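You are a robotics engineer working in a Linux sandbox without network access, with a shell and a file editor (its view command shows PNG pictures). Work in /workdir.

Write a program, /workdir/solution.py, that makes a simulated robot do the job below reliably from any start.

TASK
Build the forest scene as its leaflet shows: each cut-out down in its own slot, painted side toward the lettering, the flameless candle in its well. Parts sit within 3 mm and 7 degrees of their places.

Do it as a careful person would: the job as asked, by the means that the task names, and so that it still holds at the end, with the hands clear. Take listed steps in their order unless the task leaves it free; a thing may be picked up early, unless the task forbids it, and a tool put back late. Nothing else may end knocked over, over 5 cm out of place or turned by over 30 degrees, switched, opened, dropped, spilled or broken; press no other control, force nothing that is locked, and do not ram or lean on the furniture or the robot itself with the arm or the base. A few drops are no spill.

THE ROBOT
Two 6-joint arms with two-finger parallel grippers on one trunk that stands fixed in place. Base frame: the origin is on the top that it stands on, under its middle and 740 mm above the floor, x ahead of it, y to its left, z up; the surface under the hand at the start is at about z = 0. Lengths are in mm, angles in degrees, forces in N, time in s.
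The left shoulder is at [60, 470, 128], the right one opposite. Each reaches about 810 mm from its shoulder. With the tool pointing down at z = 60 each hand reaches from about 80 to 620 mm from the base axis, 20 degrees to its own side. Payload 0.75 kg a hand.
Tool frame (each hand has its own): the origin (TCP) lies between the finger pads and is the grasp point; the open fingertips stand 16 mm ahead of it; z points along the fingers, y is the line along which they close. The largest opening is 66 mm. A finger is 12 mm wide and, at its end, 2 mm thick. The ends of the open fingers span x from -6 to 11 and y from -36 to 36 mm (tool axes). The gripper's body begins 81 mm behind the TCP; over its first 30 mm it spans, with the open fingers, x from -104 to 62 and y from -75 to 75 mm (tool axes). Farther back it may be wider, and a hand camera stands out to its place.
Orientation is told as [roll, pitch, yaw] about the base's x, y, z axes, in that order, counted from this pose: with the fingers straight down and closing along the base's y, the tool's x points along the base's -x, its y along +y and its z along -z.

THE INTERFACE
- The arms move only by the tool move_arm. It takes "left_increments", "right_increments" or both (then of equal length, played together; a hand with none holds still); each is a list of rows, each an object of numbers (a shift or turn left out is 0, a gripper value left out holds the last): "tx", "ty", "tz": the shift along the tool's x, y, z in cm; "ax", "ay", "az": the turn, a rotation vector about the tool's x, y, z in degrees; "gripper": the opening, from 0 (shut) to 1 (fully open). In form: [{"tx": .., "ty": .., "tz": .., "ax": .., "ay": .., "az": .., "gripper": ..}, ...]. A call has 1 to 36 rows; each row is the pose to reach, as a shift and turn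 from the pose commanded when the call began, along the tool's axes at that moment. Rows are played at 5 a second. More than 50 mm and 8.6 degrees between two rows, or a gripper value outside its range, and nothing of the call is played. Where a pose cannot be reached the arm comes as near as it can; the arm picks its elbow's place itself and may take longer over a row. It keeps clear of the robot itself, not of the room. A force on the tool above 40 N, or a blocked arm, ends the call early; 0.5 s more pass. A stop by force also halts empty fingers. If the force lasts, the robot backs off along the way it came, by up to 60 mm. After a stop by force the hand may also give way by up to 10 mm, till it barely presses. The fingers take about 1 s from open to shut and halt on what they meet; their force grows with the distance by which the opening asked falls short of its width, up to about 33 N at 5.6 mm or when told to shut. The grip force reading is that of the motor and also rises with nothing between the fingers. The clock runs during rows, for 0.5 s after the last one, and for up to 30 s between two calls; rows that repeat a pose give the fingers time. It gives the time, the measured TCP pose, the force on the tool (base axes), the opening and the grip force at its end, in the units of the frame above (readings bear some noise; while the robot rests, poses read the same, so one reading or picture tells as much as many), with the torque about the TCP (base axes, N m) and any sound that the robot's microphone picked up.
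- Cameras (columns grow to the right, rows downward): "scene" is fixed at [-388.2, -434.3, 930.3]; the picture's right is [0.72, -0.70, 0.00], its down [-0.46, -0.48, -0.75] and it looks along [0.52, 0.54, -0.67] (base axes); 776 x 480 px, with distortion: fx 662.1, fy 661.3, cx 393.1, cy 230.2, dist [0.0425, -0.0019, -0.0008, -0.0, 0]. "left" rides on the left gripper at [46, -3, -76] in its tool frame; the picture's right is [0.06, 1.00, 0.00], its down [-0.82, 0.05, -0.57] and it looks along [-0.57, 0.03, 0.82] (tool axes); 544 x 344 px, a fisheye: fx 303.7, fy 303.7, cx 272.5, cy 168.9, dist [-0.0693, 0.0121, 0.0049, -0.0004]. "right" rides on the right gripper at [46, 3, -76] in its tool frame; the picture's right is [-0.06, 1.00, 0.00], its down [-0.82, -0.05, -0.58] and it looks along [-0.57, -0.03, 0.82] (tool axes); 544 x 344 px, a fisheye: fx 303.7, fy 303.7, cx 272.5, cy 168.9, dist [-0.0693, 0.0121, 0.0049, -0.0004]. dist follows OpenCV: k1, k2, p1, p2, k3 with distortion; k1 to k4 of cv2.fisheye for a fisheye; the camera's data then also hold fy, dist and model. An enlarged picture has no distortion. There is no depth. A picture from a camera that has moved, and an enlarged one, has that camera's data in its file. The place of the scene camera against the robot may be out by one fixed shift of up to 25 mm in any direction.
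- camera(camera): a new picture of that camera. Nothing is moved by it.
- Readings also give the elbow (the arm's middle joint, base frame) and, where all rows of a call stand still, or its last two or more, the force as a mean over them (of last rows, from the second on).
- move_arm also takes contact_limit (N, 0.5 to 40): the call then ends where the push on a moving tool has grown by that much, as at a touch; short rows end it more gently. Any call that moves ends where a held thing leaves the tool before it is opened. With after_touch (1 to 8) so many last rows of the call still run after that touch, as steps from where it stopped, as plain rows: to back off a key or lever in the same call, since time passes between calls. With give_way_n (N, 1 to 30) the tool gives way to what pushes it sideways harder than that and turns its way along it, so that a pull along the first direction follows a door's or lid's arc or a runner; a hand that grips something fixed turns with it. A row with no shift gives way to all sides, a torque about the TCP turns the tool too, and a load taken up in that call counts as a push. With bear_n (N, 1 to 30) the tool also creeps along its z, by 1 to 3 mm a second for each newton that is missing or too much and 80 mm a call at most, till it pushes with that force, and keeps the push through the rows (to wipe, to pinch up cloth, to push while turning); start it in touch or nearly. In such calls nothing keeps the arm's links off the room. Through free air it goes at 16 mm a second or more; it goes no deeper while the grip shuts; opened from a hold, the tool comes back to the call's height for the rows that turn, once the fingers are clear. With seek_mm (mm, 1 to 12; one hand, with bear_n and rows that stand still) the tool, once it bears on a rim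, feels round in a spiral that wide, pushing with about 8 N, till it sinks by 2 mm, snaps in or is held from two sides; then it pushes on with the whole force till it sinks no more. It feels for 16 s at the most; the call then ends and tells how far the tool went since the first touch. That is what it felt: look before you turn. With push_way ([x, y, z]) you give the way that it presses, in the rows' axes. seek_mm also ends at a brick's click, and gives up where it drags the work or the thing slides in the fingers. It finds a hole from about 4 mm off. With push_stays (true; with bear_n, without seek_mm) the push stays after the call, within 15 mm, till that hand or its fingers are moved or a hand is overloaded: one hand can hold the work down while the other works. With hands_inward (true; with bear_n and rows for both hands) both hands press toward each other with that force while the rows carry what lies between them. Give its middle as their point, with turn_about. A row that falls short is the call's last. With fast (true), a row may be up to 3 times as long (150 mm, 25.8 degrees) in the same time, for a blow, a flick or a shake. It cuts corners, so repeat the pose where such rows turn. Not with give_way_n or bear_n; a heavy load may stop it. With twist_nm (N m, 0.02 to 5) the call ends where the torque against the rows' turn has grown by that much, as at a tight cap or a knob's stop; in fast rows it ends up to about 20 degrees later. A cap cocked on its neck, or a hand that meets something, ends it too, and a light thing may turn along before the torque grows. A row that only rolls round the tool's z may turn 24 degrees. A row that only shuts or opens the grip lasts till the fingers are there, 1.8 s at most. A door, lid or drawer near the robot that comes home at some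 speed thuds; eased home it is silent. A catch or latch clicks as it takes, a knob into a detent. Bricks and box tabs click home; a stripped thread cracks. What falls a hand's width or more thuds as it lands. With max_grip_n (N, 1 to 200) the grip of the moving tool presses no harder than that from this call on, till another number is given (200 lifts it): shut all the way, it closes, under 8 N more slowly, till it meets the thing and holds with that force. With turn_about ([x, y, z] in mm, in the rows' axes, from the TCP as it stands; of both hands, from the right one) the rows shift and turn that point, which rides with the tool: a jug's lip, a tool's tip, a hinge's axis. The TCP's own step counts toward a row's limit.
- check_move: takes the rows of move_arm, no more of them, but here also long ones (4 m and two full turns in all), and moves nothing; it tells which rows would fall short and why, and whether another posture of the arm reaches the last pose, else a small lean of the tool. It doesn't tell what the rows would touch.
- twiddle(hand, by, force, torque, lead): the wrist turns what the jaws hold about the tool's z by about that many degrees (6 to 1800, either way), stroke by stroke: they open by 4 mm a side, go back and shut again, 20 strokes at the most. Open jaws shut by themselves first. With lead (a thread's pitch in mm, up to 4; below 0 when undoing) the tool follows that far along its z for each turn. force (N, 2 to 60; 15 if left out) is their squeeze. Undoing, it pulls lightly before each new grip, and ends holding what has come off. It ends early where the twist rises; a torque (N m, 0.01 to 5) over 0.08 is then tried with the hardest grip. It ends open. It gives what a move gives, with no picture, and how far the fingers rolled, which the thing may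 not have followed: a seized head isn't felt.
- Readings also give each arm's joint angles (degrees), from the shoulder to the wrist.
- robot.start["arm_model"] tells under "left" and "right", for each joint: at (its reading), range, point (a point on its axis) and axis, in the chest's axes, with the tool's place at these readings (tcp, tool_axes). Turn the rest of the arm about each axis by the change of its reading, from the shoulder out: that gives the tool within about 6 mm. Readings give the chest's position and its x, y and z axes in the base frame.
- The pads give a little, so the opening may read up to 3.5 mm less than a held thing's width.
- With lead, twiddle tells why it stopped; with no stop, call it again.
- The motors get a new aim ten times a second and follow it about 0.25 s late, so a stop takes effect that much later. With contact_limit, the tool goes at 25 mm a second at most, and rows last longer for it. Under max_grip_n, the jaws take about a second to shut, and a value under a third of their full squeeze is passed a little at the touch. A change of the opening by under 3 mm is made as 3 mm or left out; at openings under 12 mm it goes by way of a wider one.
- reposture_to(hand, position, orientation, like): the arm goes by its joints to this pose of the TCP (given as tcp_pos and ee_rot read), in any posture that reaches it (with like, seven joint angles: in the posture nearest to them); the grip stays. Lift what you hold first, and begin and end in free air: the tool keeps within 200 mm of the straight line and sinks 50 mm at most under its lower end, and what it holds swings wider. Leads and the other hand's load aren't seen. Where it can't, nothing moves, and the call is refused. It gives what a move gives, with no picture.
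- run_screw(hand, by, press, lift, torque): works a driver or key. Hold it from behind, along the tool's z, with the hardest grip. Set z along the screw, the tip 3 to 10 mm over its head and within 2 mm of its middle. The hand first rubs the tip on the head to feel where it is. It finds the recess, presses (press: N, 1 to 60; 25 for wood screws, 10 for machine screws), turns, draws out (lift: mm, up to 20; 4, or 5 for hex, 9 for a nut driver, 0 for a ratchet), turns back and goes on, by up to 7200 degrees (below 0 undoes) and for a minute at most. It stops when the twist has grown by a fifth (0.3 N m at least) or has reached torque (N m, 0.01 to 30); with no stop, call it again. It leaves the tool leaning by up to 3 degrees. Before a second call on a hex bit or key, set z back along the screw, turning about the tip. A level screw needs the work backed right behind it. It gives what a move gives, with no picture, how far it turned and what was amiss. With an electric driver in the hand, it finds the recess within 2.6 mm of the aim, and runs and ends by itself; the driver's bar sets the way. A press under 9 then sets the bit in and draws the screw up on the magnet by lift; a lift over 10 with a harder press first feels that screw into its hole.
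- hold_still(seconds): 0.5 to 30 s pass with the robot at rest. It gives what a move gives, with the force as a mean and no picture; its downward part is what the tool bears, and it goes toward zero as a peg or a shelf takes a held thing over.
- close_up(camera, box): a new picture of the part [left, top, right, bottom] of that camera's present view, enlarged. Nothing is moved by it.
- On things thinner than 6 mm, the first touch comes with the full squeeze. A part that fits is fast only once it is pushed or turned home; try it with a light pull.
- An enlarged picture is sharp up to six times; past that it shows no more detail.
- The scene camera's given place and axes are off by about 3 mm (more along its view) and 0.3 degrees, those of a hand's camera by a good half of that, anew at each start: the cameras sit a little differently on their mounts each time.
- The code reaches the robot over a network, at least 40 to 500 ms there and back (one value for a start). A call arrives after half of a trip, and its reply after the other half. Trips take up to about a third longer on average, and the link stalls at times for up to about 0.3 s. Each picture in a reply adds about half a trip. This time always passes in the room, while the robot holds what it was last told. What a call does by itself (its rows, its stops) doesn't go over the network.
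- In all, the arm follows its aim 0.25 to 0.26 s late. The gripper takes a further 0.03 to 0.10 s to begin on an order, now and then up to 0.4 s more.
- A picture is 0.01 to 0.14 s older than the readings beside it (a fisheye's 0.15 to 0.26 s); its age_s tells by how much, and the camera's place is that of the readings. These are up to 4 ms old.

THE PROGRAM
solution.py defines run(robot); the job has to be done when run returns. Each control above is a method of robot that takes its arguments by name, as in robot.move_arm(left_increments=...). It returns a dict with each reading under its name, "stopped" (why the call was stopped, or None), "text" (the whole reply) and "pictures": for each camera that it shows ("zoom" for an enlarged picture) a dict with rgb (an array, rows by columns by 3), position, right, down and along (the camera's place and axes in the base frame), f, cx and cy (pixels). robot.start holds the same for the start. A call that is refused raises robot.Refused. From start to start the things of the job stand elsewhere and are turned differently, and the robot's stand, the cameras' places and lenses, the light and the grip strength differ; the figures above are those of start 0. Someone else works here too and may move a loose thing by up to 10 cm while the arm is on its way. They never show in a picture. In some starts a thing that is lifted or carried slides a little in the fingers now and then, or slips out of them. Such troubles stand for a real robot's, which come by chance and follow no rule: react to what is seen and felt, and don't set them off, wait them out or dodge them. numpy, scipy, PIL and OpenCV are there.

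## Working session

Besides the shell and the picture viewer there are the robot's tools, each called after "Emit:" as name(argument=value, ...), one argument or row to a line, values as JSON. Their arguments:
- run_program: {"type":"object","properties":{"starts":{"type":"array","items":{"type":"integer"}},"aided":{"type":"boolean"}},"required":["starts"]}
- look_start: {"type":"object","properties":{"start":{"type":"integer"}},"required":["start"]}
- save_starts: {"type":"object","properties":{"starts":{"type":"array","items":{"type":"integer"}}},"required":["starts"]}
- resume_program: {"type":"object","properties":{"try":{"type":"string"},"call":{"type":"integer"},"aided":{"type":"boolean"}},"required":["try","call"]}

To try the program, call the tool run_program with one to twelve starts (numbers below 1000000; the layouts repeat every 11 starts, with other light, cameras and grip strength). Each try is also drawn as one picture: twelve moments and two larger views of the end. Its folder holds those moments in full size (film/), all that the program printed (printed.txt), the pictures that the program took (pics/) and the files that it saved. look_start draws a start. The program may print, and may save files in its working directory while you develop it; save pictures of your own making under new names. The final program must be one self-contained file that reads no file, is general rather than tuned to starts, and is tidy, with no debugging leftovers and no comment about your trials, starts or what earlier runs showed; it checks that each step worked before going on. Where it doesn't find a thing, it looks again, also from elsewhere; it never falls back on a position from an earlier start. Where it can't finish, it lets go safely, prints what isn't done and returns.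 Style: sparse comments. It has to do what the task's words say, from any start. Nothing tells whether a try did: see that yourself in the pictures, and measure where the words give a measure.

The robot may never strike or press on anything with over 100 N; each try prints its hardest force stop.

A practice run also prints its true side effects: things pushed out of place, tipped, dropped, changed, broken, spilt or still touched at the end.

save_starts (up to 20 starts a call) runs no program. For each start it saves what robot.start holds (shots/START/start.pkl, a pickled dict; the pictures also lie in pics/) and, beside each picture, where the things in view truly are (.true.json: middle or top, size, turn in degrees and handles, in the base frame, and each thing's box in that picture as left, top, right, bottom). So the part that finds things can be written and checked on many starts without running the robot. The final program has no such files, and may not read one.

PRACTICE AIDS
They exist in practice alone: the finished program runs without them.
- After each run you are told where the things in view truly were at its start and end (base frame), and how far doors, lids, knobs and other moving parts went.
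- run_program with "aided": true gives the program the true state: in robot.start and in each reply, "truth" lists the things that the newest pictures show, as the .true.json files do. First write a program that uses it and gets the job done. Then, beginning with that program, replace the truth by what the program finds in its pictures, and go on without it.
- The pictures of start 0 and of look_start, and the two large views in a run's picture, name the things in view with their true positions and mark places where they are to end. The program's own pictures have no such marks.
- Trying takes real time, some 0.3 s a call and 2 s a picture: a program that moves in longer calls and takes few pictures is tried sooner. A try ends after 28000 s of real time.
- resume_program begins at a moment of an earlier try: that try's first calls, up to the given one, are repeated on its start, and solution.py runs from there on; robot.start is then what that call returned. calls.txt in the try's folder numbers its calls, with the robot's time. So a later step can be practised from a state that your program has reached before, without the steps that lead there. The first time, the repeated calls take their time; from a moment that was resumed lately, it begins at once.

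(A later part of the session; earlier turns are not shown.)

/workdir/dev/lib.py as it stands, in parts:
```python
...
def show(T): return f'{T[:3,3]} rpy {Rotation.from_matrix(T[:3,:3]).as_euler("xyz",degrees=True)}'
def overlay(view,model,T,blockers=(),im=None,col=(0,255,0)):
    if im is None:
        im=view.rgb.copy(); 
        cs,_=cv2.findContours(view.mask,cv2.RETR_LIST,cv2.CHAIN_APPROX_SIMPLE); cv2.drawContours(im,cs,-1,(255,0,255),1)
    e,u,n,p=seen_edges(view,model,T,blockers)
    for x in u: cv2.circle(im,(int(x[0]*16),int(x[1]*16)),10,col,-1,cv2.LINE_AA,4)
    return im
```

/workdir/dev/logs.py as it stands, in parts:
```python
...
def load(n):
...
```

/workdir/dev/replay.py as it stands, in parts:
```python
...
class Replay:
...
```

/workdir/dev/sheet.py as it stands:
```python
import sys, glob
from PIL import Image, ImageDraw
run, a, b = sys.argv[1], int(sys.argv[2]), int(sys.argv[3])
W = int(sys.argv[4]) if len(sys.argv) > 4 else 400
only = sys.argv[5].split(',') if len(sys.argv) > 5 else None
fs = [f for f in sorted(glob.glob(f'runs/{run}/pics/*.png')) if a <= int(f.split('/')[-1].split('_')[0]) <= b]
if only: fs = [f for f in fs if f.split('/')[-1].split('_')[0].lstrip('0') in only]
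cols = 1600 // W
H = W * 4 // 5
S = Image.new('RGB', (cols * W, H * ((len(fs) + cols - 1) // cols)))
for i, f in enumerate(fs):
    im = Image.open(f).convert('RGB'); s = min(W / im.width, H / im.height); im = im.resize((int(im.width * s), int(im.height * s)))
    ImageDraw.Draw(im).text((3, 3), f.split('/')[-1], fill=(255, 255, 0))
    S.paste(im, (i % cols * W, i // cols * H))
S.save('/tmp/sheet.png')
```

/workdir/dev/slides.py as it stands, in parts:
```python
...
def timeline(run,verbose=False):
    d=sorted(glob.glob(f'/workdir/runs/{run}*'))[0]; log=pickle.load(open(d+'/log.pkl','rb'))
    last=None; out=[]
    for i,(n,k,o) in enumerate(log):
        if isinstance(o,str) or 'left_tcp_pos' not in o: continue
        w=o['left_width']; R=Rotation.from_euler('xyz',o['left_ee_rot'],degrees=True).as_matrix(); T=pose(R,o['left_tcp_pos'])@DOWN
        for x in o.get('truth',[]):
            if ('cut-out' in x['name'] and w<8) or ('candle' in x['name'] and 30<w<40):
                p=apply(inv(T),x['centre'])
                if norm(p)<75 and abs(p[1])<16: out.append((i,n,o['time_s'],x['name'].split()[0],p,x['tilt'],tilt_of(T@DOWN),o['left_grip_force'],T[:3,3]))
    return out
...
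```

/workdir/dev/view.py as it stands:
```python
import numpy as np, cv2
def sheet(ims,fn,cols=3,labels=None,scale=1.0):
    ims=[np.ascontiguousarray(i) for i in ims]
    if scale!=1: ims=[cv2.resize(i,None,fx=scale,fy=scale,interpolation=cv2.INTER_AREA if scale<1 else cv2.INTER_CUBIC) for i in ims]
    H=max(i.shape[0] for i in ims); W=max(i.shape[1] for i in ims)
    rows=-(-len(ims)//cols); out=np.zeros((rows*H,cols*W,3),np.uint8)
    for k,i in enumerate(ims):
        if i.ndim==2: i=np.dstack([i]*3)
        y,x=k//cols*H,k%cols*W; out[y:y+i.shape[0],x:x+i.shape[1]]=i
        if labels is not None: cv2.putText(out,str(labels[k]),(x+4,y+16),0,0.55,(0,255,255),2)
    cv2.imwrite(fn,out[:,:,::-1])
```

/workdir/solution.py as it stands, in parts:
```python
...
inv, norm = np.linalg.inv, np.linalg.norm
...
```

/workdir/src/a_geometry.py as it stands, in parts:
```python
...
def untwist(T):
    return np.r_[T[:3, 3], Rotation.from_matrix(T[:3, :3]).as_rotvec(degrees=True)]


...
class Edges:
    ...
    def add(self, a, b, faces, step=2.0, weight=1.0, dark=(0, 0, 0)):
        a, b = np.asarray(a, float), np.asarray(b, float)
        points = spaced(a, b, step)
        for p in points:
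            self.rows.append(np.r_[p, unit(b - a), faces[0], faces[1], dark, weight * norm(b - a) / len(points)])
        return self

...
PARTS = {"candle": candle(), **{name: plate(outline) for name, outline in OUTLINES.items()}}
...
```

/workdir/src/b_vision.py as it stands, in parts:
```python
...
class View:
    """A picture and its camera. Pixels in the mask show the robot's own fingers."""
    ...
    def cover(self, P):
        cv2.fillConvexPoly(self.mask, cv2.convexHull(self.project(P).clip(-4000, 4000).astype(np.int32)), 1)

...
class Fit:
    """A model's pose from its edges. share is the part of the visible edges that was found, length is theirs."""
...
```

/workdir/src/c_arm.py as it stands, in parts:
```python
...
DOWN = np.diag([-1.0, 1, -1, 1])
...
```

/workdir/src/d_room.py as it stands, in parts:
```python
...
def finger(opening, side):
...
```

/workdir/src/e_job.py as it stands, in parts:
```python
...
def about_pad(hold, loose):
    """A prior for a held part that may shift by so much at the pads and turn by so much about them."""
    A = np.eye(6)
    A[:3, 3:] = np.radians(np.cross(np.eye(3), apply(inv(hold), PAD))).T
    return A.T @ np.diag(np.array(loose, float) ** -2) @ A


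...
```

```bash
cd /workdir && head -30 runs/025_start102/debug.txt | cut -c1-200; cat dev/logs.py; python3 - <<'E'
import pickle
log=pickle.load(open('runs/025_start102/log.pkl','rb'))
for i,(n,k,o) in enumerate(log[:9]):
    print(i,n,o.get('time_s'),o.get('left_tcp_pos'),o.get('left_ee_rot'),o.get('left_width'),o.get('left_ft_force'),o.get('left_grip_force'),o.get('stopped'))
    for t in o.get('truth',[]):
        if 'fir' in t['name'] or 'scene base' in t['name']: print('    ',t['name'],t['centre'],t['yaw'],t['tilt'],t['foot_top_z'])
E
```

```text
resumed {'candle', 'mountain', 'forest'} [['cabin', 'bear'], ['moose']]
   fit[9] model    share 0.97 len  224 moved [ -0.26  -0.38   0.55  -0.15  -0.06   0.16] at [162.21 122.48 279.46] [-177.41  -2.50 106.63]
   fit[10] model    share 0.41 len 2299 moved [-42.71  -1.70 -22.79  -4.05  -2.92   0.19] at [119.82 -27.59   7.21] [ -4.06  -2.92 108.30]
   fit[10] model    share 0.37 len 2328 moved [-63.37  -7.84 -24.31   2.24   2.09   6.73] at [136.01 121.68   5.69] [  2.36   1.96 118.78]
   fit[10] model    share 0.40 len 2002 moved [  8.32   9.32  -5.21  -1.12  -0.91  -3.55] at [312.11 402.01  24.79] [ -1.09  -0.95 -91.54]
   fit[10] model    share 0.31 len 2307 moved [ 23.06  -8.98   0.10  -6.84  -0.61  -3.99] at [164.53 207.84  30.10] [ -6.81  -0.85 -67.94]
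   fit[10] model    share 0.33 len 2834 moved [  1.46   3.46  10.64  -1.72   5.88  -1.10] at [223.79 -39.42  40.64] [ -1.78   5.86 102.80]
   fit[10] model    share 0.39 len 2329 moved [-52.27  -0.03 -14.21  -1.42   0.62   1.73] at [ 99.61  34.05  15.79] [ -1.41   0.64 113.72]
   fit[10] model    share 0.38 len 2244 moved [ -8.08   0.12  -2.90  -0.38  -0.09   0.07] at [122.38 -35.08   3.89] [ -4.44  -3.00 108.38]
   fit[10] model    share 0.38 len 2244 moved [ -7.98   0.11  -2.91  -0.41  -0.15   0.03] at [122.37 -34.99   3.90] [ -4.47  -3.06 108.34]
   fit[10] model    share 0.38 len 2243 moved [ -4.26   0.13  -2.32  -0.26  -0.60   0.04] at [121.15 -31.50   4.67] [ -4.33  -3.52 108.38]
   fit[10] model    share 0.38 len 2238 moved [ -4.95   0.10  -2.34  -0.21  -0.41   0.06] at [121.40 -32.15   4.61] [ -4.27  -3.32 108.38]
   fit[10] model    share 0.39 len 2238 moved [ -5.36   0.09  -2.44  -0.22  -0.38   0.04] at [121.54 -32.53   4.49] [ -4.29  -3.29 108.36]
   fit[10] model    share 0.36 len 2324 moved [ -2.43   0.20   0.80   4.10  -1.66   0.66] at [120.35 -30.01   7.87] [ -0.00  -4.55 109.02]
   fit[10] model    share 0.36 len 2318 moved [  0.29   0.63   0.59  -5.01  -2.87   0.27] at [119.10 -27.55   7.77] [ -9.11  -5.73 108.90]
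   fit[10] model    share 0.90 len 1254 moved [  2.77   1.70  -1.43   0.41  -0.25   2.32] at [291.60 384.67  14.57] [  0.40  -0.26 -89.68]
   fit[10] model    share 0.67 len 1314 moved [ -7.89  -4.22  -4.27  -0.49   0.33  -1.51] at [294.50 379.76  11.73] [ -0.49   0.32  90.49]
   fit[10] model    share 0.65 len 1319 moved [-21.38 -19.06  11.04   2.51   1.15   1.53] at [270.21 433.20  27.04] [  2.52   1.11 -86.44]
   fit[10] model    share 0.53 len 1403 moved [ -3.50  -5.51  -2.00  -2.05   0.29   1.19] at [268.12 384.20  14.00] [ -2.04   0.31  93.19]
   fit[10] model    share 0.68 len 1374 moved [-12.81  -8.48  -8.58  -0.68  -0.44  -0.83] at [298.92 399.99   7.42] [ -0.67  -0.45  91.17]
   fit[10] model    share 0.66 len 1283 moved [ -5.84  -3.30   3.09  -0.03  -0.02  -1.40] at [286.49  -4.28  19.09] [ -0.03  -0.02 -89.40]
   fit[10] model    share 0.87 len 1254 moved [ -0.19  -0.12   0.10  -0.00   0.01   0.02] at [291.48 384.85  14.67] [  0.40  -0.24 -89.66]
   fit[10] model    share 0.87 len 1254 moved [  0.04   0.02  -0.03   0.01  -0.00   0.01] at [291.62 384.62  14.54] [  0.41  -0.26 -89.67]
   fit[10] model    share 0.87 len 1254 moved [ -0.06  -0.04   0.03  -0.00   0.01   0.03] at [291.56 384.72  14.60] [  0.40  -0.25 -89.65]
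   fit[10] model    share 0.87 len 1254 moved [ -0.16  -0.10   0.09  -0.00   0.01   0.03] at [291.50 384.82  14.66] [  0.40  -0.25 -89.65]
   fit[10] model    share 0.87 len 1254 moved [ -0.03  -0.01   0.01   0.00   0.01   0.03] at [291.58 384.70  14.58] [  0.40  -0.25 -89.65]
   fit[10] model    share 0.87 len 1254 moved [ -0.12  -0.08   0.07  -0.00   0.00   0.02] at [291.52 384.79  14.64] [  0.40  -0.25 -89.66]
   fit[10] model    share 0.87 len 1254 moved [ -0.10  -0.06   0.05   0.00   0.01   0.02] at [291.54 384.77  14.62] [  0.41  -0.25 -89.66]
   fit[10] model    share 0.72 len 1137 moved [  5.48   3.61  -3.09   0.53  -0.31   2.28] at [293.42 381.89  12.91] [  0.52  -0.32 -89.72]
   fit[10] model    share 0.73 len 1262 moved [-14.21  -7.83  -7.82  -0.69   0.48  -1.20] at [298.32 373.57   8.18] [ -0.70   0.47  90.79]
import glob,pickle,cv2,os,numpy as np
def load(n):
    d=sorted(glob.glob(f'/workdir/runs/{n}*'))[0]; log=pickle.load(open(d+'/log.pkl','rb'))
    files=sorted((f for f in glob.glob(d+'/pics/*.png') if int(os.path.basename(f).split('_')[0])>0),key=lambda f:int(os.path.basename(f).split('_')[0]))
    for i,(_,_,o) in enumerate(log):
        if isinstance(o,str): continue
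        for c,p in o.get('pictures',{}).items():
            if 'rgb' in p: continue
            f=d+f'/pics/000_{c}.png' if i==0 else files.pop(0)
            assert f.endswith(c+'.png'),(f,c)
            if os.path.exists(f): p['rgb']=cv2.imread(f)[:,:,::-1].copy()
    return log
import json
def pics(n):
    d=sorted(glob.glob(f'/workdir/runs/{n}*'))[0]; out={}
    for f in sorted(glob.glob(d+'/pics/*.png')):
        p=json.load(open(f[:-4]+'.json')); p['rgb']=cv2.imread(f)[:,:,::-1].copy(); out[os.path.basename(f)[:-4]]=p
    return out
0 start 348.0 [162.2, 125.3, 113.8] [-2.8, -0.6, -72.7] 5.6 [-0.3, 0.1, 19.2] 23.3 None
     slotted scene base [128.0, 189.0, 15.0] 106.0 0 [0.0, 30.0]
     fir cut-out [163.0, 130.0, 72.0] 106.0 5 [17.0, 127.0]
1 reposture_to 349.6 [162.8, 122.0, 264.5] [-2.8, 1.7, -73.0] 5.6 [-0.4, -0.7, -7.6] 23.0 None
     slotted scene base [128.0, 189.0, 15.0] 106.0 0 [0.0, 30.0]
     fir cut-out [165.0, 128.0, 223.0] 107.0 7 [167.0, 278.0]
2 reposture_to 350.5 [162.9, 122.1, 265.2] [-2.8, 1.7, -73.0] 5.6 [-0.6, -1.3, -8.1] 22.4 None
     slotted scene base [128.0, 189.0, 15.0] 106.0 0 [0.0, 30.0]
     fir cut-out [165.0, 128.0, 223.0] 107.0 7 [168.0, 279.0]
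3 camera None None None None None None None
     slotted scene base [128.0, 189.0, 15.0] 106.0 0 [0.0, 30.0]
     fir cut-out [165.0, 128.0, 223.0] 107.0 7 [168.0, 279.0]
4 camera None None None None None None None
     slotted scene base [128.0, 189.0, 15.0] 106.0 0 [0.0, 30.0]
     fir cut-out [165.0, 128.0, 223.0] 107.0 7 [168.0, 279.0]
5 camera None None None None None None None
     slotted scene base [128.0, 189.0, 15.0] 106.0 0 [0.0, 30.0]
     fir cut-out [165.0, 128.0, 223.0] 107.0 7 [168.0, 279.0]
6 reposture_to 352.5 [162.9, 122.1, 265.2] [-2.8, 1.7, -73.0] 5.6 [-0.3, 0.2, -7.8] 22.8 None
     slotted scene base [128.0, 189.0, 15.0] 106.0 0 [0.0, 30.0]
     fir cut-out [165.0, 128.0, 223.0] 107.0 7 [168.0, 279.0]
7 reposture_to 353.6 [162.7, 122.7, 279.4] [-2.8, 2.2, -73.2] 5.6 [-5.0, 12.9, -9.3] 22.9 None
     slotted scene base [128.0, 189.0, 15.0] 106.0 0 [0.0, 30.0]
     fir cut-out [164.0, 129.0, 238.0] 107.0 7 [182.0, 294.0]
8 move_arm 355.7 [162.8, 122.5, 280.1] [-2.8, 2.5, -73.2] 65.6 [-4.0, 12.4, -10.1] 0.0 None
     slotted scene base [128.0, 189.0, 15.0] 106.0 0 [0.0, 30.0]
     fir cut-out [160.0, 140.0, 73.0] 106.0 8 [16.0, 129.0]
```

```bash
cd /workdir && ls runs | tr '\n' ' '; du -sh runs; df -h /workdir | tail -1; cat dev/replay.py dev/lib.py; grep -n 'hold ' runs/024_start102/debug.txt | cut -c1-100
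```

```text
002_start4 003_start4 004_start4 005_start4 006_start4 007_start4 008_start4 009_start4 010_start4 011_start0 011_start1 011_start2 011_start3 011_start5 011_start6 012_start6 013_start6 014_start4 015_start4 016_start1 016_start6 017_start1 017_start2 017_start3 017_start6 018_start10 018_start2 018_start7 018_start8 018_start9 019_start0 019_start10 019_start3 019_start6 019_start7 019_start9 020_start10 020_start11 020_start12 020_start13 020_start14 020_start15 020_start7 020_start9 021_start11 022_start11 023_start100 023_start101 023_start102 023_start103 023_start104 023_start105 024_start102 025_start102 2.1G	runs
/dev/vda        252G  3.6G   78G   5% /
import sys,glob,pickle,numpy as np,cv2
sys.path.insert(0,'/workdir/dev')
from view import sheet
from logs import load
class End(BaseException): pass
class Replay:
    replay=True
    class Refused(Exception): pass
    def __init__(s,log): s.log=log; s.i=0; s.start=log[0][2]
    def __getattr__(s,n):
        def g(**k):
            s.i+=1
            if s.i>=len(s.log) or s.log[s.i][0]!=n or s.log[s.i][1].get('camera')!=k.get('camera'): print('diverged at',s.i,n); raise End
            if isinstance(s.log[s.i][2],str): raise s.Refused(s.log[s.i][2])
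            return s.log[s.i][2]
        return g
def replay(n,own=True,upto=None):
    d=sorted(glob.glob(f'/workdir/runs/{n}*'))[0]; log=load(n)[:upto]
    src=open(d+'/solution.py').read() if own else ''.join(open(f).read() for f in sorted(glob.glob('/workdir/src/*.py')))
    G={'__name__':'replay'}; exec(compile(src,'sol','exec'),G)
    try: G['run'](Replay(log))
    except End: pass
    except Exception as e: print('ended',repr(e))
    return G,log
def draw(G,f,k=-1,prior=False):
    i,fit,model,T0,views,blockers=f; v=views[k]; im=v.rgb.copy()
    cs,_=cv2.findContours(v.mask,cv2.RETR_LIST,cv2.CHAIN_APPROX_SIMPLE); cv2.drawContours(im,cs,-1,(255,0,255),1)
    for T,col in ([(T0,(255,0,0))] if prior else [])+[(fit.T,(0,255,0))]:
        for x in G['seen_edges'](v,model,T,blockers)[1]: cv2.circle(im,(int(x[0]*16),int(x[1]*16)),14,col,-1,cv2.LINE_AA,4)
    return im
import sys,glob,pickle,json,time
sys.path.insert(0,'/workdir/dev')
from view import sheet
for f in sorted(glob.glob('/workdir/src/[a-y]_*.py')): exec(compile(open(f).read(),f,'exec'))
np.set_printoptions(precision=2,suppress=True,linewidth=200)
from logs import load,pics
def pic(log,i): return list(log[i][2]['pictures'].values())[0]
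def start(s):
    st=pickle.load(open(f'/workdir/shots/{s}/start.pkl','rb')); th={}
    for c in ['scene','left','right']:
        for x in json.load(open(f'/workdir/shots/{s}/pics/000_{c}.true.json'))['things']: th[x['name']]=x
    return st,th
def show(T): return f'{T[:3,3]} rpy {Rotation.from_matrix(T[:3,:3]).as_euler("xyz",degrees=True)}'
def overlay(view,model,T,blockers=(),im=None,col=(0,255,0)):
    if im is None:
        im=view.rgb.copy(); 
        cs,_=cv2.findContours(view.mask,cv2.RETR_LIST,cv2.CHAIN_APPROX_SIMPLE); cv2.drawContours(im,cs,-1,(255,0,255),1)
    e,u,n,p=seen_edges(view,model,T,blockers)
    for x in u: cv2.circle(im,(int(x[0]*16),int(x[1]*16)),10,col,-1,cv2.LINE_AA,4)
    return im
204:[36] hold 1.0 [  0.00   0.01   0.00   0.06  -0.00  -0.03] F [2, -1, 5] 
208:[39] hold 1.0 [  0.00  -0.01   0.00   0.02  -0.00  -0.02] F [0, 0, 6] 
215:[44] hold 0.89 [  0.00  -0.02   0.00   0.03   0.00  -0.04] F [1, -13, 0] 
332:[67] hold 1.0 [ -0.37   0.13   0.09  -0.01   0.34  -0.01] F [1, -1, 6] 
336:[71] hold 0.95 [ -0.08   0.28   0.60  -0.01   0.09   0.01] F [1, 1, 6] 
340:[78] hold 0.99 [ -0.07   0.29   0.68  -0.00   0.08   0.01] F [-1, 0, 2] 
345:[81] hold 1.0 [  0.01   0.41   0.70  -0.00   0.13  -0.01] F [-1, -1, 6] 
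432:[108] hold 0.8 [  0.00  -0.17   0.00  -0.10  -0.00   0.08] F [2, -2, 6] 
436:[114] hold 0.81 [  0.00   0.10   0.00  -0.05  -0.00   0.24] F [2, -10, -4] 
443:[119] hold 0.79 [ -0.00   0.20  -0.00  -0.00  -0.00   0.17] F [-4, 14, -2] 
537:[146] hold 0.86 [  0.00  -0.10   0.00   0.01  -0.00   0.08] F [-1, -2, 6] 
541:[150] hold 0.87 [  0.00  -0.01   0.00   0.07  -0.00   0.17] F [0, 1, 4] 
548:[155] hold 0.77 [ -0.00  -0.11  -0.00  -0.02   0.00   0.04] F [-3, 13, -5] 
649:[183] hold 0.92 [ -0.00   0.01   0.00   0.11  -0.00   0.01] F [0, 2, 7] 
653:[189] hold 0.72 [  0.00   0.03  -0.00   0.07   0.00   0.06] F [1, 2, 6] 
660:[194] hold 0.66 [  0.00   0.11  -0.00   0.09   0.00   0.07] F [-2, 9, -4] 
767:[224] hold 0.85 [ -0.01   0.07   0.00   0.07  -0.00  -0.06] F [-1, -1, 7] 
771:[229] hold 0.87 [ -0.01  -0.17   0.00  -0.29  -0.00  -0.31] F [4, -1, 6] 
775:[234] hold 0.87 [ -0.01  -0.03   0.00  -0.11  -0.00  -0.15] F [1, -3, -8] 
783:[240] hold 0.75 [  0.00   0.52  -0.00   0.27   0.00  -0.05] F [-6, 10, -3] 
898:[270] hold 0.96 [ -0.01   0.02   0.00   0.00   0.00   0.01] F [-1, -1, 7] 
902:[275] hold 0.89 [ -0.01  -0.02   0.00   0.01   0.00   0.00] F [-1, -3, -10] 
909:[280] hold 0.79 [ -0.00  -0.08   0.00   0.01   0.00  -0.03] F [-4, 8, -3] 
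```

```bash
cd /workdir && cat > /tmp/holds.py <<'E'
import sys; sys.path.insert(0,'/workdir/dev')
from replay import *
import pickle
out=[]
for run in sys.argv[1:]:
    d=sorted(glob.glob(f'/workdir/runs/{run}*'))[0]; log=load(run)
    src=open(d+'/solution.py').read()
    G={'__name__':'replay'}; exec(compile(src,'sol','exec'),G)
    G['print']=lambda *a:None
    Job=G['Job']; ch=Job.check_hold; rec=[]
    def check_hold(self,view,*a,ch=ch,G=G):
        ch(self,view,*a)
        i=len(G['DBG']['log'])-1
        if self.held!='candle':
            rec.append(dict(run=run,i=i,name=self.held,gauged=self.gauged.copy(),hold=self.hold.copy(),cam=np.linalg.inv(view.tool)@view.T,
               cam0=np.linalg.inv(self.arm.whole.tool)@self.arm.whole.T,tool=view.tool,width=self.arm.width,
               pic={k:v for k,v in view.data.items()},whole={k:v for k,v in self.arm.whole.data.items()},truth=dict(G['DBG'].get('truth',{})),base=self.base.T))
    Job.check_hold=check_hold
    try: G['run'](Replay(log))
    except End: pass
    except Exception as e: print('ended',repr(e))
    print(run,len(rec)); pickle.dump(rec,open(f'/tmp/holds_{run}.pkl','wb'))
E
(python3 /tmp/holds.py 024_start102 020_start10 020_start11 020_start12 020_start13 019_start0 019_start3 & python3 /tmp/holds.py 020_start14 020_start15 020_start7 020_start9 019_start6 019_start7 019_start9; wait) 2>&1 | tail -30
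```

```text
Still running in the background as job /tmp/bash_jobs.1000/d84e2ea8b9a3 (pid 11552).
```

```bash
ls -la /tmp/holds_*; top -bn1 | head -12; free -m
```

```text
Shell command timed out.
Tool interaction exceeded 880.0 seconds.
```

```bash

```

```text
(no output)
```

```bash
cd /workdir; free -m; ls -la /tmp/holds_* 2>/dev/null; ps aux --sort=-rss | head -4 | cut -c1-150
```

```text
               total        used        free      shared  buff/cache   available
Mem:            3984         273        3807          13          56        3711
Swap:              0           0           0
-rw-r--r-- 1 agent agent 29043091 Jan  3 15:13 /tmp/holds_020_start10.pkl
-rw-r--r-- 1 agent agent 26138898 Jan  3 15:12 /tmp/holds_020_start14.pkl
-rw-r--r-- 1 agent agent 30494817 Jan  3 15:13 /tmp/holds_020_start15.pkl
-rw-r--r-- 1 agent agent 27591000 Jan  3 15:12 /tmp/holds_024_start102.pkl
USER       PID %CPU %MEM    VSZ   RSS TTY      STAT START   TIME COMMAND
root         1  0.3  0.3  67436 13288 ?        S<Ll 09:53   1:16 /process_api --firecracker-init --addr 0.0.0.0:2024 --max-ws-buffer-size 32768 --bloc
agent    11774  0.0  0.1   5392  4276 ?        Ss   15:48   0:00 bash /dev/fd/3
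```

```bash
cd /workdir && sed -i "s/    G\['print'\]=lambda \*a:None/    G['print']=lambda *a:None; G['__name__']='light'; G['pickle']=None/" /tmp/holds.py && cp /tmp/holds.py dev/holds.py && mkdir -p dev/data && mv /tmp/holds_*.pkl dev/data/ && sed -i "s#/tmp/holds_#/workdir/dev/data/holds_#" dev/holds.py && cd /tmp && (ulimit -v 3000000; for r in 020_start11 020_start12 020_start13 020_start7 020_start9 019_start0 019_start3 019_start6; do timeout 100 python3 /workdir/dev/holds.py $r 2>&1 | tail -2; done)
```

```text
ended AttributeError("'NoneType' object has no attribute 'dump'")
020_start11 22
ended AttributeError("'NoneType' object has no attribute 'dump'")
020_start12 19
ended AttributeError("'NoneType' object has no attribute 'dump'")
020_start13 23
ended AttributeError("'NoneType' object has no attribute 'dump'")
020_start7 18
ended AttributeError("'NoneType' object has no attribute 'dump'")
020_start9 19
ended AttributeError("'NoneType' object has no attribute 'dump'")
019_start0 23
ended AttributeError("'NoneType' object has no attribute 'dump'")
019_start3 18
ended AttributeError("'NoneType' object has no attribute 'dump'")
019_start6 19
```

```bash
cd /workdir && cat > /tmp/h1.py <<'E'
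exec(open('/workdir/dev/lib.py').read())
from PIL import Image
ims=[]
for run in ['024_start102','020_start12']:
    rec=pickle.load(open(f'/workdir/dev/data/holds_{run}.pkl','rb')); seen=set()
    for r in rec:
        if r['name'] in seen: continue
        seen.add(r['name'])
        v=View(r['pic']); v.T=r['cam']; w=View(r['whole']); w.T=r['cam0']
        print(run,r['name'],show(inv(r['hold'])@DOWN),v.size,v.data['f'])
        a=overlay(v,PARTS[r['name']],r['hold'])
        h=v.size[0]
        a=cv2.resize(np.hstack([v.rgb[:,h//2-70:h//2+70],a[:,h//2-70:h//2+70]]),None,fx=1,fy=1)
        b=cv2.resize(w.rgb[170:,272-35:272+35],None,fx=4,fy=2)
        ims.append(np.vstack([a,b]))
cv2.imwrite('/tmp/a.png',np.hstack(ims[:6])[:,:,::-1]);cv2.imwrite('/tmp/b.png',np.hstack(ims[6:])[:,:,::-1])
E
timeout 100 python3 /tmp/h1.py
```

```text
024_start102 mountain [-4.46  0.09 92.74] rpy [   0.06   -0.47 -179.97] [544 544] 813.7
024_start102 forest [-46.63   0.12  68.52] rpy [ -0.1   19.92 179.88] [544 544] 813.7
024_start102 fir [-4.09  0.13 96.58] rpy [  0.02   0.24 179.92] [544 544] 813.7
024_start102 cabin [-0.9   0.11 63.27] rpy [  0.12 -17.7  179.96] [544 544] 813.7
024_start102 moose [ 4.46 -0.   55.64] rpy [   0.07  -10.01 -179.95] [544 544] 813.7
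024_start102 bear [ 0.82 -0.01 47.37] rpy [  0.     0.16 179.99] [544 544] 813.7
020_start12 mountain [ 2.84 -0.17 93.69] rpy [0.03 0.09 0.01] [544 544] 813.7
020_start12 forest [-20.96  -0.16  84.42] rpy [ -0.07 -27.19  -0.11] [544 544] 813.7
020_start12 fir [ 2.77 -0.27 76.92] rpy [-0.21  0.21  0.06] [544 544] 813.7
020_start12 cabin [-1.18  0.09 63.09] rpy [  0.08 -17.37 179.95] [544 544] 813.7
020_start12 moose [15.28 -0.19 56.48] rpy [-0.03 -0.14  0.01] [544 544] 813.7
020_start12 bear [-0.12 -0.02 45.55] rpy [ -0.     0.33 179.99] [544 544] 813.7
```

View /tmp/a.png

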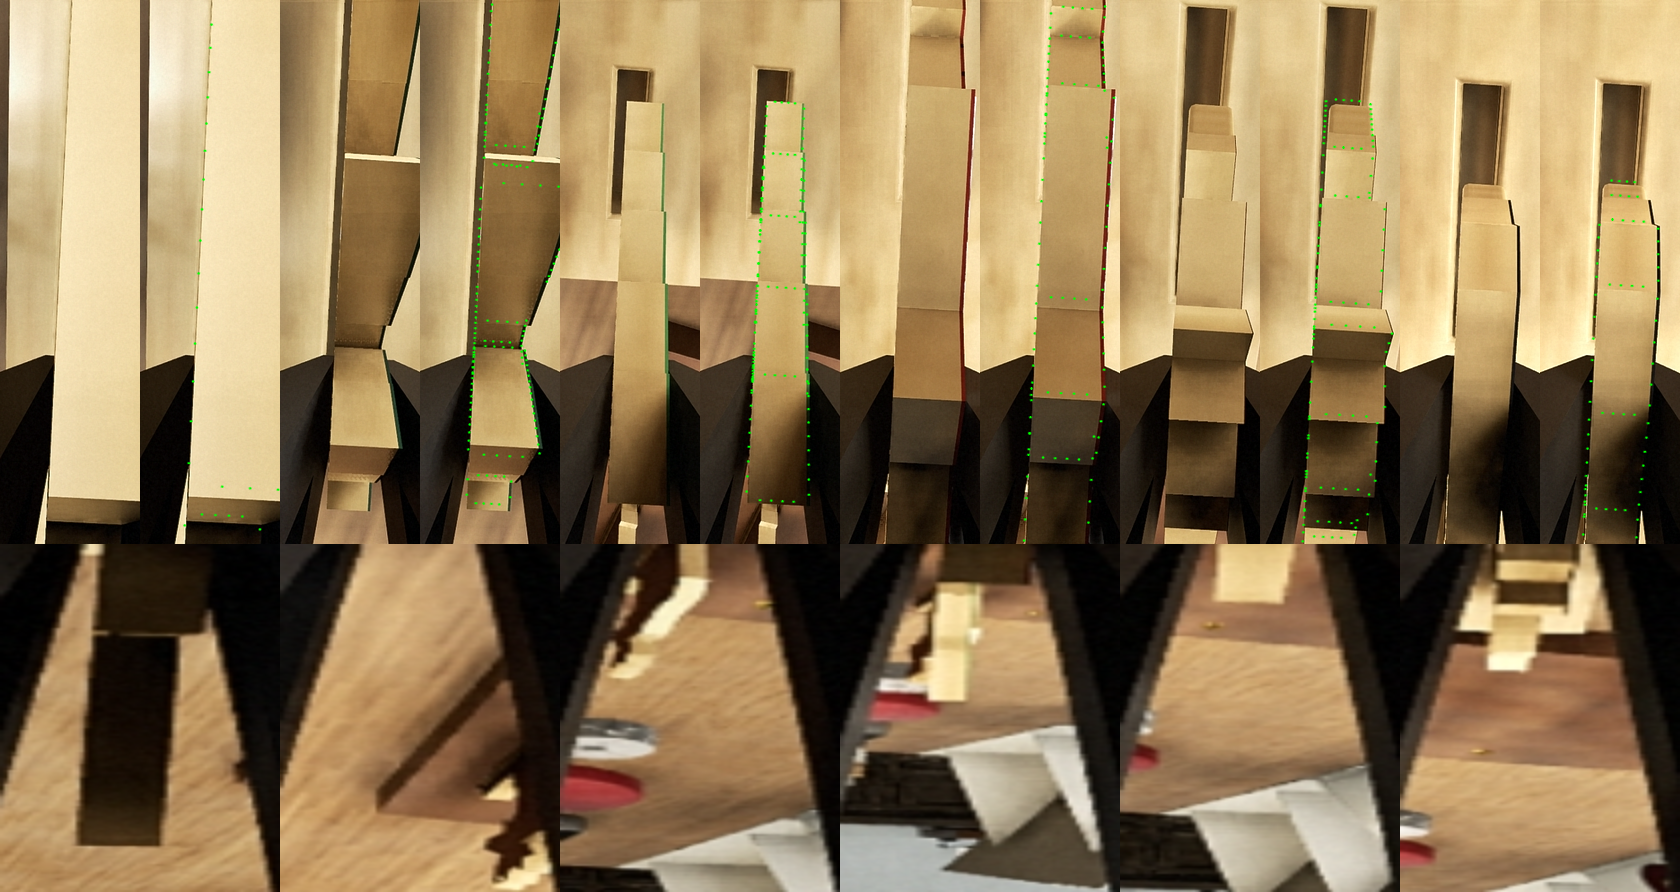

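```bash
cd /workdir && cat > /tmp/h2.py <<'E'
exec(open('/workdir/dev/lib.py').read())
def views(r):
    out=[]
    for p,c in ((r['pic'],r['cam']),(r['whole'],r['cam0'])):
        v=View(p); v.T=c
        for side in (-1,1):
            P=finger(r['width']-1,side)
            v.cover(np.vstack([P[P[:,2]>-46],[(20,side*90,-50),(-60,side*90,-50),(-60,side*(r['width']/2),-50)]]))
        out.append(v)
    return out
if __name__=='__main__':
  res={}
  for f in sorted(glob.glob('/workdir/dev/data/holds_*.pkl')):
    for r in pickle.load(open(f,'rb')):
        v,w=views(r); G=r['gauged']
        prior=about_pad(G,(3,0.5,6,0.4,4,0.6))
        a=Fit(PARTS[r['name']],G,[v],(),prior,(1.5,0.7,0.4,0.25))
        b=Fit(PARTS[r['name']],G,[v,w],(),prior,(1.5,0.7,0.4,0.25))
        da,db=(untwist(inv(G)@x.T)[[0,2,4]] for x in (a,b))
        res.setdefault(r['name'],[]).append(np.r_[da,db,a.share,b.share])
        if np.abs(da).max()>2.5: print(r['run'],r['i'],r['name'],da,db,round(a.share,2))
  for n,x in res.items():
    x=np.array(x); print(n,len(x),'median',np.median(x,0),'mad',1.48*np.median(np.abs(x-np.median(x,0)),0))
E
timeout 400 python3 /tmp/h2.py
```

```text
019_start0 38 mountain [-0.84 -7.25  0.47] [-3.74 -4.78  1.57] 0.99
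019_start0 42 mountain [-0.78 -7.07  0.43] [-2.74 -5.67  1.19] 1.0
019_start0 47 mountain [-0.21 -6.74  0.69] [ 0.08 -5.86  0.51] 0.98
019_start0 61 mountain [-3.16  3.86  1.31] [-1.24  1.87  0.64] 0.99
019_start0 69 mountain [-1.86  3.18  0.8 ] [-1.1   1.84  0.58] 1.0
019_start0 72 mountain [-2.42  3.53  1.02] [-1.13  1.81  0.6 ] 1.0
019_start0 77 mountain [-1.14  3.79  0.47] [-1.56  2.05  0.78] 0.96
019_start0 182 fir [-4.66 -1.11  3.44] [-4.72 -0.51  3.35] 0.79
019_start0 221 cabin [ 1.17  2.76 -0.29] [ 1.38  2.89 -0.41] 0.97
019_start0 229 cabin [ 1.15  2.97 -0.16] [ 1.44  3.08 -0.35] 0.97
019_start0 234 cabin [0.07 3.42 1.25] [-0.22  2.7   1.22] 0.95
019_start0 296 bear [0.1  3.2  0.63] [-1.02 -2.82 -0.04] 0.95
019_start0 299 bear [0.14 3.13 0.54] [ 0.06  0.84 -0.19] 0.94
019_start3 34 mountain [-0.23  2.89  0.72] [-0.96  3.09  1.19] 1.0
019_start3 37 mountain [-0.07  2.84  0.64] [ 3.18  2.01 -1.19] 1.0
019_start3 42 mountain [-0.3   2.88  1.12] [ 3.53  2.39 -0.93] 1.0
019_start3 145 fir [-1.82  0.58  2.56] [-1.7   2.43  2.93] 0.95
019_start3 243 bear [0.32 2.79 0.25] [-0.03  0.62 -0.02] 0.92
019_start3 246 bear [0.4  3.15 0.3 ] [-0.06  0.52  0.05] 0.91
019_start3 251 bear [0.02 3.63 3.52] [-0.52  1.01  1.48] 0.82
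019_start6 255 bear [0.14 2.55 0.54] [-0.22  0.62  0.27] 0.97
019_start6 261 bear [0.18 2.71 0.57] [-0.14  0.81  0.3 ] 0.97
020_start10 147 fir [0.38 2.51 1.1 ] [0.4  3.48 1.4 ] 0.97
020_start10 158 fir [-1.57  1.8   2.56] [-1.59  2.97  2.91] 0.97
020_start10 254 bear [-0.08 -3.53  2.27] [1.3  4.02 2.29] 0.79
020_start10 261 bear [-0.28  1.21  3.73] [-0.19  0.43  0.22] 0.67
020_start11 120 forest [-3.51  1.1   2.01] [-3.03  1.58  1.51] 0.98
020_start11 233 moose [-3.23 -0.21  1.62] [-3.53  2.25  4.  ] 0.8
020_start11 258 bear [-1.73 -1.93  3.7 ] [-0.86  3.19  4.95] 0.75
020_start11 264 bear [-1.85 -4.85  1.3 ] [-0.75  2.36  4.42] 0.69
020_start11 281 bear [ 3.08 -0.76 -4.3 ] [ 3.24 -0.01 -4.21] 0.98
020_start11 288 bear [ 3.08 -0.6  -4.22] [ 3.21  0.04 -4.17] 0.97
020_start12 227 moose [-0.4   2.76 -0.26] [-0.48  0.47  1.02] 0.84
020_start13 42 mountain [ 1.25 -6.32 -0.42] [ 2.63 -4.05 -1.16] 1.0
020_start13 47 mountain [ 0.65 -6.33 -0.04] [ 0.49 -6.46  0.04] 0.97
020_start13 167 fir [ 0.27  2.53 -1.54] [ 0.24  3.13 -1.72] 0.95
020_start13 268 bear [-0.09  2.74  0.73] [-0.6   0.06  0.4 ] 0.88
020_start14 38 mountain [-0.46  2.97  1.15] [ 5.14  2.04 -1.77] 1.0
020_start14 42 mountain [-0.32  2.77  1.  ] [ 4.    1.52 -1.5 ] 1.0
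020_start14 47 mountain [-0.18  4.04  1.2 ] [ 6.49  2.61 -2.12] 0.94
020_start14 249 bear [0.45 3.79 0.53] [-0.2   0.32  0.27] 0.88
020_start14 254 bear [-0.7   0.43  4.3 ] [-0.07  3.52  4.47] 0.77
020_start15 47 mountain [-0.07  2.76  0.79] [0.39 3.23 0.56] 0.97
020_start15 124 forest [ 0.45  3.02 -1.59] [-0.03  0.46 -0.1 ] 0.95
020_start15 129 forest [-0.79  3.15 -0.81] [-1.51 -0.36  1.3 ] 0.98
020_start15 206 cabin [ 2.    2.63 -1.04] [ 1.65  0.99 -1.44] 0.94
020_start15 243 moose [-2.51  2.11  3.62] [-2.46  1.92  3.58] 0.87
020_start7 112 forest [-2.6  -1.12  1.48] [-2.93 -2.72  2.43] 0.95
020_start7 125 forest [-2.52 -0.95  1.37] [-1.55  0.65  0.1 ] 0.98
020_start7 231 moose [ 0.9   3.08 -0.22] [ 0.98  2.68 -0.32] 0.76
020_start7 257 bear [0.54 4.38 0.7 ] [-0.38  0.14  0.43] 0.76
020_start7 261 bear [0.18 1.67 3.7 ] [0.56 4.1  4.25] 0.83
020_start7 266 bear [0.43 3.76 0.55] [ 2.31  1.45 -2.37] 0.98
020_start9 49 mountain [ 2.98  1.59 -0.99] [0.32 0.41 0.23] 0.91
024_start102 39 mountain [ 2.52  1.34 -1.17] [ 2.27  1.72 -0.98] 1.0
024_start102 108 forest [-2.67 -1.53  2.29] [-2.43 -1.52  2.14] 0.99
024_start102 114 forest [-2.69 -1.38  2.3 ] [-2.51 -1.16  2.19] 1.0
024_start102 119 forest [-2.75 -1.27  2.4 ] [-2.63 -0.95  2.33] 1.0
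024_start102 146 fir [0.13 3.8  1.17] [0.13 4.48 1.36] 0.92
024_start102 150 fir [0.14 4.39 1.3 ] [0.13 4.46 1.33] 0.93
024_start102 155 fir [-3.62  3.77  3.62] [-3.72  3.95  3.75] 0.92
024_start102 224 moose [-1.15 -2.73 -0.6 ] [-0.19  1.16  0.33] 0.94
024_start102 275 bear [0.36 4.17 0.52] [-0.19  1.18  0.3 ] 0.92
024_start102 280 bear [-0.8   3.51  1.95] [-1.11  1.49  1.91] 0.9
mountain 45 median [ 0.56  1.23 -0.13  0.61  0.98 -0.15  1.    0.98] mad [1.01 0.62 0.83 0.91 0.8  0.56 0.   0.03]
forest 41 median [ 0.22  0.72 -0.3   0.06  0.17  0.01  0.97  0.95] mad [1.21 0.94 0.91 1.2  0.43 0.7  0.02 0.02]
fir 36 median [ 0.41  1.4  -0.49  0.37  2.84 -0.11  0.91  0.9 ] mad [0.81 1.3  2.05 0.84 0.91 2.35 0.06 0.05]
cabin 38 median [ 0.59  0.9  -0.32  0.6   0.23 -0.57  0.99  0.98] mad [0.37 1.04 0.54 0.54 0.55 0.47 0.01 0.02]
moose 38 median [0.17 1.04 0.07 0.13 0.85 0.22 0.86 0.85] mad [0.65 0.68 0.66 0.68 0.59 0.83 0.07 0.06]
bear 41 median [ 0.14  0.5   0.53 -0.19  0.43  0.27  0.89  0.88] mad [0.47 3.03 0.86 0.56 1.   0.76 0.12 0.06]
```

```bash
cd /workdir && cat dev/slides.py; for r in 018_start9 019_start9 020_start9; do echo $r; cat runs/$r/printed.txt | head -5; grep -h 'gauge seen\|====\|DROPPED\|TROUBLE' runs/$r/debug.txt | head -8 | cut -c1-170; done
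```

```text
import sys; exec(open('/workdir/dev/lib.py').read())
import pickle,glob
def timeline(run,verbose=False):
    d=sorted(glob.glob(f'/workdir/runs/{run}*'))[0]; log=pickle.load(open(d+'/log.pkl','rb'))
    last=None; out=[]
    for i,(n,k,o) in enumerate(log):
        if isinstance(o,str) or 'left_tcp_pos' not in o: continue
        w=o['left_width']; R=Rotation.from_euler('xyz',o['left_ee_rot'],degrees=True).as_matrix(); T=pose(R,o['left_tcp_pos'])@DOWN
        for x in o.get('truth',[]):
            if ('cut-out' in x['name'] and w<8) or ('candle' in x['name'] and 30<w<40):
                p=apply(inv(T),x['centre'])
                if norm(p)<75 and abs(p[1])<16: out.append((i,n,o['time_s'],x['name'].split()[0],p,x['tilt'],tilt_of(T@DOWN),o['left_grip_force'],T[:3,3]))
    return out
if __name__=='__main__':
    a,b=int(sys.argv[2]),int(sys.argv[3])
    for r in timeline(sys.argv[1]):
        if a<=r[0]<=b: print(r[0],r[1],r[2],r[3],r[4],'tilt',r[5],'tool tilt %.1f'%r[6],'grip',r[7],r[8])
018_start9
Traceback (most recent call last):
[27] ==== mountain grasp [  3.50   0.00  92.00] [  0.00   0.00   0.00] cpu 0.2 F [10, -7, 8] 
019_start9
Trouble: the mountain does not go home
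[21] ==== mountain grasp [  3.50   0.00  92.00] [  0.00   0.00   0.00] cpu 0.2 F [10, -7, 7] 
[32] gauge seen 0.93 1.0 [ -0.14  -0.00  -3.73  -0.00  -0.24  -0.00] F [-8, 14, -13] T 57 -195 foot 164 tilt 1 base [145.0, 150.0] 81.0
[53] TROUBLE the mountain does not go home F [-2, -4, 20] 
[60] gauge seen 0.93 1.0 [  1.09   0.01 -12.00  -0.00   0.17   0.00] F [-10, 12, -12] T 55 -193 foot 154 tilt 1 base [145.0, 150.0] 81.0
[102] ==== candle grasp [  4.58   0.00  30.44] [  0.00   8.00   0.00] cpu 1.3 F [1, -9, 7] 
[141] ==== forest grasp [-21.51   0.00  84.72] [  0.00 -27.00   0.00] cpu 0.1 F [-6, 12, -6] 
[155] gauge seen 0.92 1.0 [ -0.71   0.00   0.36   0.00  -0.01   0.00] F [10, -15, 8] T 85 -150 foot 151 tilt 26 base [145.0, 150.0] 81.0
[183] ==== fir grasp [  3.50   0.00  78.00] [  0.00   0.00   0.00] cpu 0.2 F [1, -3, 7] 
020_start9
The forest scene is built.
[21] ==== mountain grasp [  3.50   0.00  92.00] [  0.00   0.00   0.00] cpu 0.2 F [9, -6, 7] 
[32] gauge seen 0.94 1.0 [ -1.10  -0.00   0.39  -0.00   0.05  -0.00] F [-9, 14, -12] T 56 -197 foot 168 tilt 0 base [145.0, 150.0] 81.0
[68] ==== candle grasp [  4.58   0.00  30.44] [  0.00   8.00   0.00] cpu 1.4 F [6, -7, 6] 
[103] ==== forest grasp [-21.51   0.00  84.72] [  0.00 -27.00   0.00] cpu 0.1 F [-6, 13, -5] 
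[114] gauge seen 0.91 1.0 [  0.01   0.00   3.08   0.00  -0.08   0.00] F [10, -13, 6] T 85 -150 foot 155 tilt 27 base [145.0, 150.0] 81.0
[149] ==== fir grasp [  2.21   0.00  70.45] [  0.00  -9.00   0.00] cpu 0.2 F [-1, -4, 7] 
[160] gauge seen 0.88 1.0 [ -0.22  -0.00   0.84  -0.00   0.27  -0.00] F [10, -15, 8] T 118 -124 foot 192 tilt 9 base [145.0, 150.0] 81.0
[183] ==== cabin grasp [ -0.86   0.00  62.69] [  0.00 -18.00 180.00] cpu 0.3 F [0, -2, 7] 
```

```bash
cd /workdir && for r in runs/0{18,19,20,24}*; do echo "$r: $(grep -h 'gauge seen\|====\|TROUBLE' $r/debug.txt | python3 -c "
import sys,re
o=[];name=''
for l in sys.stdin:
    if '====' in l: name=l.split()[2]
    elif 'TROUBLE' in l: o.append('!'+l.split('TROUBLE')[1].split(' F ')[0].strip()[4:30])
    else:
        v=[float(x) for x in re.findall(r'\[([^\]]*)\]',l)[1].split()]
        if max(abs(v[0]),abs(v[2]),abs(v[4]))>2.5: o.append(f'{name}({v[0]:.0f},{v[2]:.0f},{v[4]:.0f})')
print(' '.join(o))
")"; done
```

```text
runs/018_start10: 
runs/018_start2: 
runs/018_start7: 
runs/018_start8: 
runs/018_start9: 
runs/019_start0: !mountain does not go home mountain(-2,-9,1) moose(0,-3,1)
runs/019_start10: !arm was stopped on its way !arm was stopped on its way
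runs/019_start3: 
runs/019_start6: !candle is not where it was fir(-0,-3,0)
runs/019_start7: forest(-18,-2,7) !forest is not seen in the  forest(-16,-3,6) !forest is not seen in the  forest(-17,-2,7) !forest is not seen in the  forest(-4,4,4) !forest is not seen in the  forest(-16,-3,6) !forest is not seen in the  forest(-17,-4,7) !forest is not seen in the  forest(-1,4,2) !forest is not seen in the  forest(-9,-14,2) !forest is not seen in the  forest(-17,-4,7) !forest is not seen in the  forest(-17,-5,7) !forest is not seen in the  forest(-2,4,3) !forest is not seen in the  forest(-3,4,3) !forest is not seen in the  forest(-16,-4,6) !forest is not seen in the  forest(-6,-13,1) !forest is not seen in the  forest(-17,-4,7) !forest is not seen in the  forest(-17,-4,7) !forest is not seen in the  forest(-17,-4,7) !forest is not seen in the  forest(-17,-4,7) !forest is not seen in the  forest(-17,-5,7) !forest is not seen in the  forest(-15,-3,6) !forest is not seen in the  forest(-17,-4,7) !forest is not seen in the  forest(-15,-4,6) !forest is not seen in the  forest(-16,-4,6) !forest is not seen in the  forest(-18,-4,7) !forest is not seen in the  forest(-17,-3,7) !forest is not seen in the  forest(-17,-4,7) !forest is not seen in the  forest(-3,5,4) !forest is not seen in the  forest(-16,-4,6) !forest is not seen in the  forest(-17,-4,7) !forest is not seen in the  forest(-16,-4,6) !forest is not seen in the  forest(-17,-4,7) !forest is not seen in the  forest(-4,5,4) !forest is not seen in the  forest(-7,2,7) !forest is not seen in the  forest(-16,-4,6) !forest is not seen in the  forest(-17,-3,7) !forest is not seen in the  forest(-16,-3,6) !forest is not seen in the  forest(-3,5,3) !forest is not seen in the  forest(-16,-4,6) !forest is not seen in the  forest(-4,-13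,0) !forest is not seen in the  forest(-17,-5,7) !forest is not seen in the 
runs/019_start9: mountain(-0,-4,-0) !mountain does not go home mountain(1,-12,0)
runs/020_start10: 
runs/020_start11: !bear does not find its sea bear(-7,-2,3)
runs/020_start12: 
runs/020_start13: !mountain does not go home mountain(1,-13,-0) cabin(-3,-1,3)
runs/020_start14: 
runs/020_start15: cabin(-0,-4,0) moose(3,-2,-2)
runs/020_start7: forest(-5,-3,2)
runs/020_start9: forest(0,3,-0) bear(0,-4,-1)
runs/024_start102: fir(0,-9,0)
```

```bash
cd /workdir && tail -5 runs/018_start9/printed.txt | cut -c1-200; ls runs/018_start9/pics | grep png | tr '\n' ' '; python3 - <<'E'
import pickle
log=pickle.load(open('runs/018_start9/log.pkl','rb'))
for i,(n,k,o) in enumerate(log):
    if i<27 or isinstance(o,str): continue
    print(i,n,o.get('time_s'),o.get('left_tcp_pos'),o.get('left_width'),o.get('left_grip_force'),o.get('stopped'),[(t['centre'],t['yaw'],t['tilt'],t['foot_top_z']) for t in o.get('truth',[]) if 'mountain' in t['name']], [l for l in o['text'].split('\n') if 'sound' in l.lower() or 'heard' in l.lower()])
E
python3 dev/sheet.py 018_start9 36 60 530
```

```text
    self.check(arm.follow(route(arm, arm.goal, q, self.carried(opening or 0), self.solids()), opening, rest=3))
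    ~~~~~~~~~~^^^^^^^^^^^^^^^^^^^^^^^^^^^^^^^^^^^^^^^^^^^^^^^^^^^^^^^^^^^^^^^^^^^^^^^^^^^^^^^^^^^^^^^^^^^^^^^^^
  File "solution.py", line 854, in check
    raise Trouble("the %s has slipped out of the fingers" % self.held)
<run_path>.Trouble: the mountain has slipped out of the fingers
000_left.png 000_right.png 000_scene.png 003_scene.png 006_left.png 008_left.png 011_left.png 013_left.png 016_left.png 019_left.png 021_left.png 024_left.png 026_left.png 029_left.png 032_left.png 035_left.png 038_left.png 040_left.png 044_left.png 046_zoom.png 27 camera None None None None None [([375.0, 350.0, 77.0], -90.0, 0, [6.0, 148.0])] []
28 move_arm 66.0 [381.9, 352.8, 175.8] 32.1 0.0 None [([375.0, 350.0, 77.0], -90.0, 0, [6.0, 148.0])] []
29 camera None None None None None [([375.0, 350.0, 77.0], -90.0, 0, [6.0, 148.0])] []
30 move_arm 68.3 [385.0, 352.8, 116.6] 24.0 0.0 None [([375.0, 350.0, 77.0], -90.0, 0, [6.0, 148.0])] []
31 camera None None None None None [([375.0, 350.0, 77.0], -90.0, 0, [6.0, 148.0])] []
32 move_arm 69.8 [383.7, 350.5, 106.7] 24.0 0.0 None [([375.0, 350.0, 77.0], -90.0, 0, [6.0, 148.0])] []
33 move_arm 71.7 [383.7, 350.3, 105.9] 5.7 21.0 None [([379.0, 350.0, 77.0], -90.0, 3, [6.0, 148.0])] []
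34 camera None None None None None [([379.0, 350.0, 77.0], -90.0, 3, [6.0, 148.0])] []
35 move_arm 74.2 [383.5, 350.6, 135.4] 5.1 20.9 None [([380.0, 350.0, 106.0], -89.0, 1, [35.0, 178.0])] []
36 close_up None None None None None [([380.0, 350.0, 106.0], -89.0, 1, [35.0, 178.0])] []
37 move_arm 77.1 [376.1, 294.2, 180.4] 0.0 16.9 stopped in row 8 (left hand): the held thing left the tool; the commanded pose is now the measured one [([401.0, 325.0, 85.0], -101.0, 16, [16.0, 154.0])] []
```

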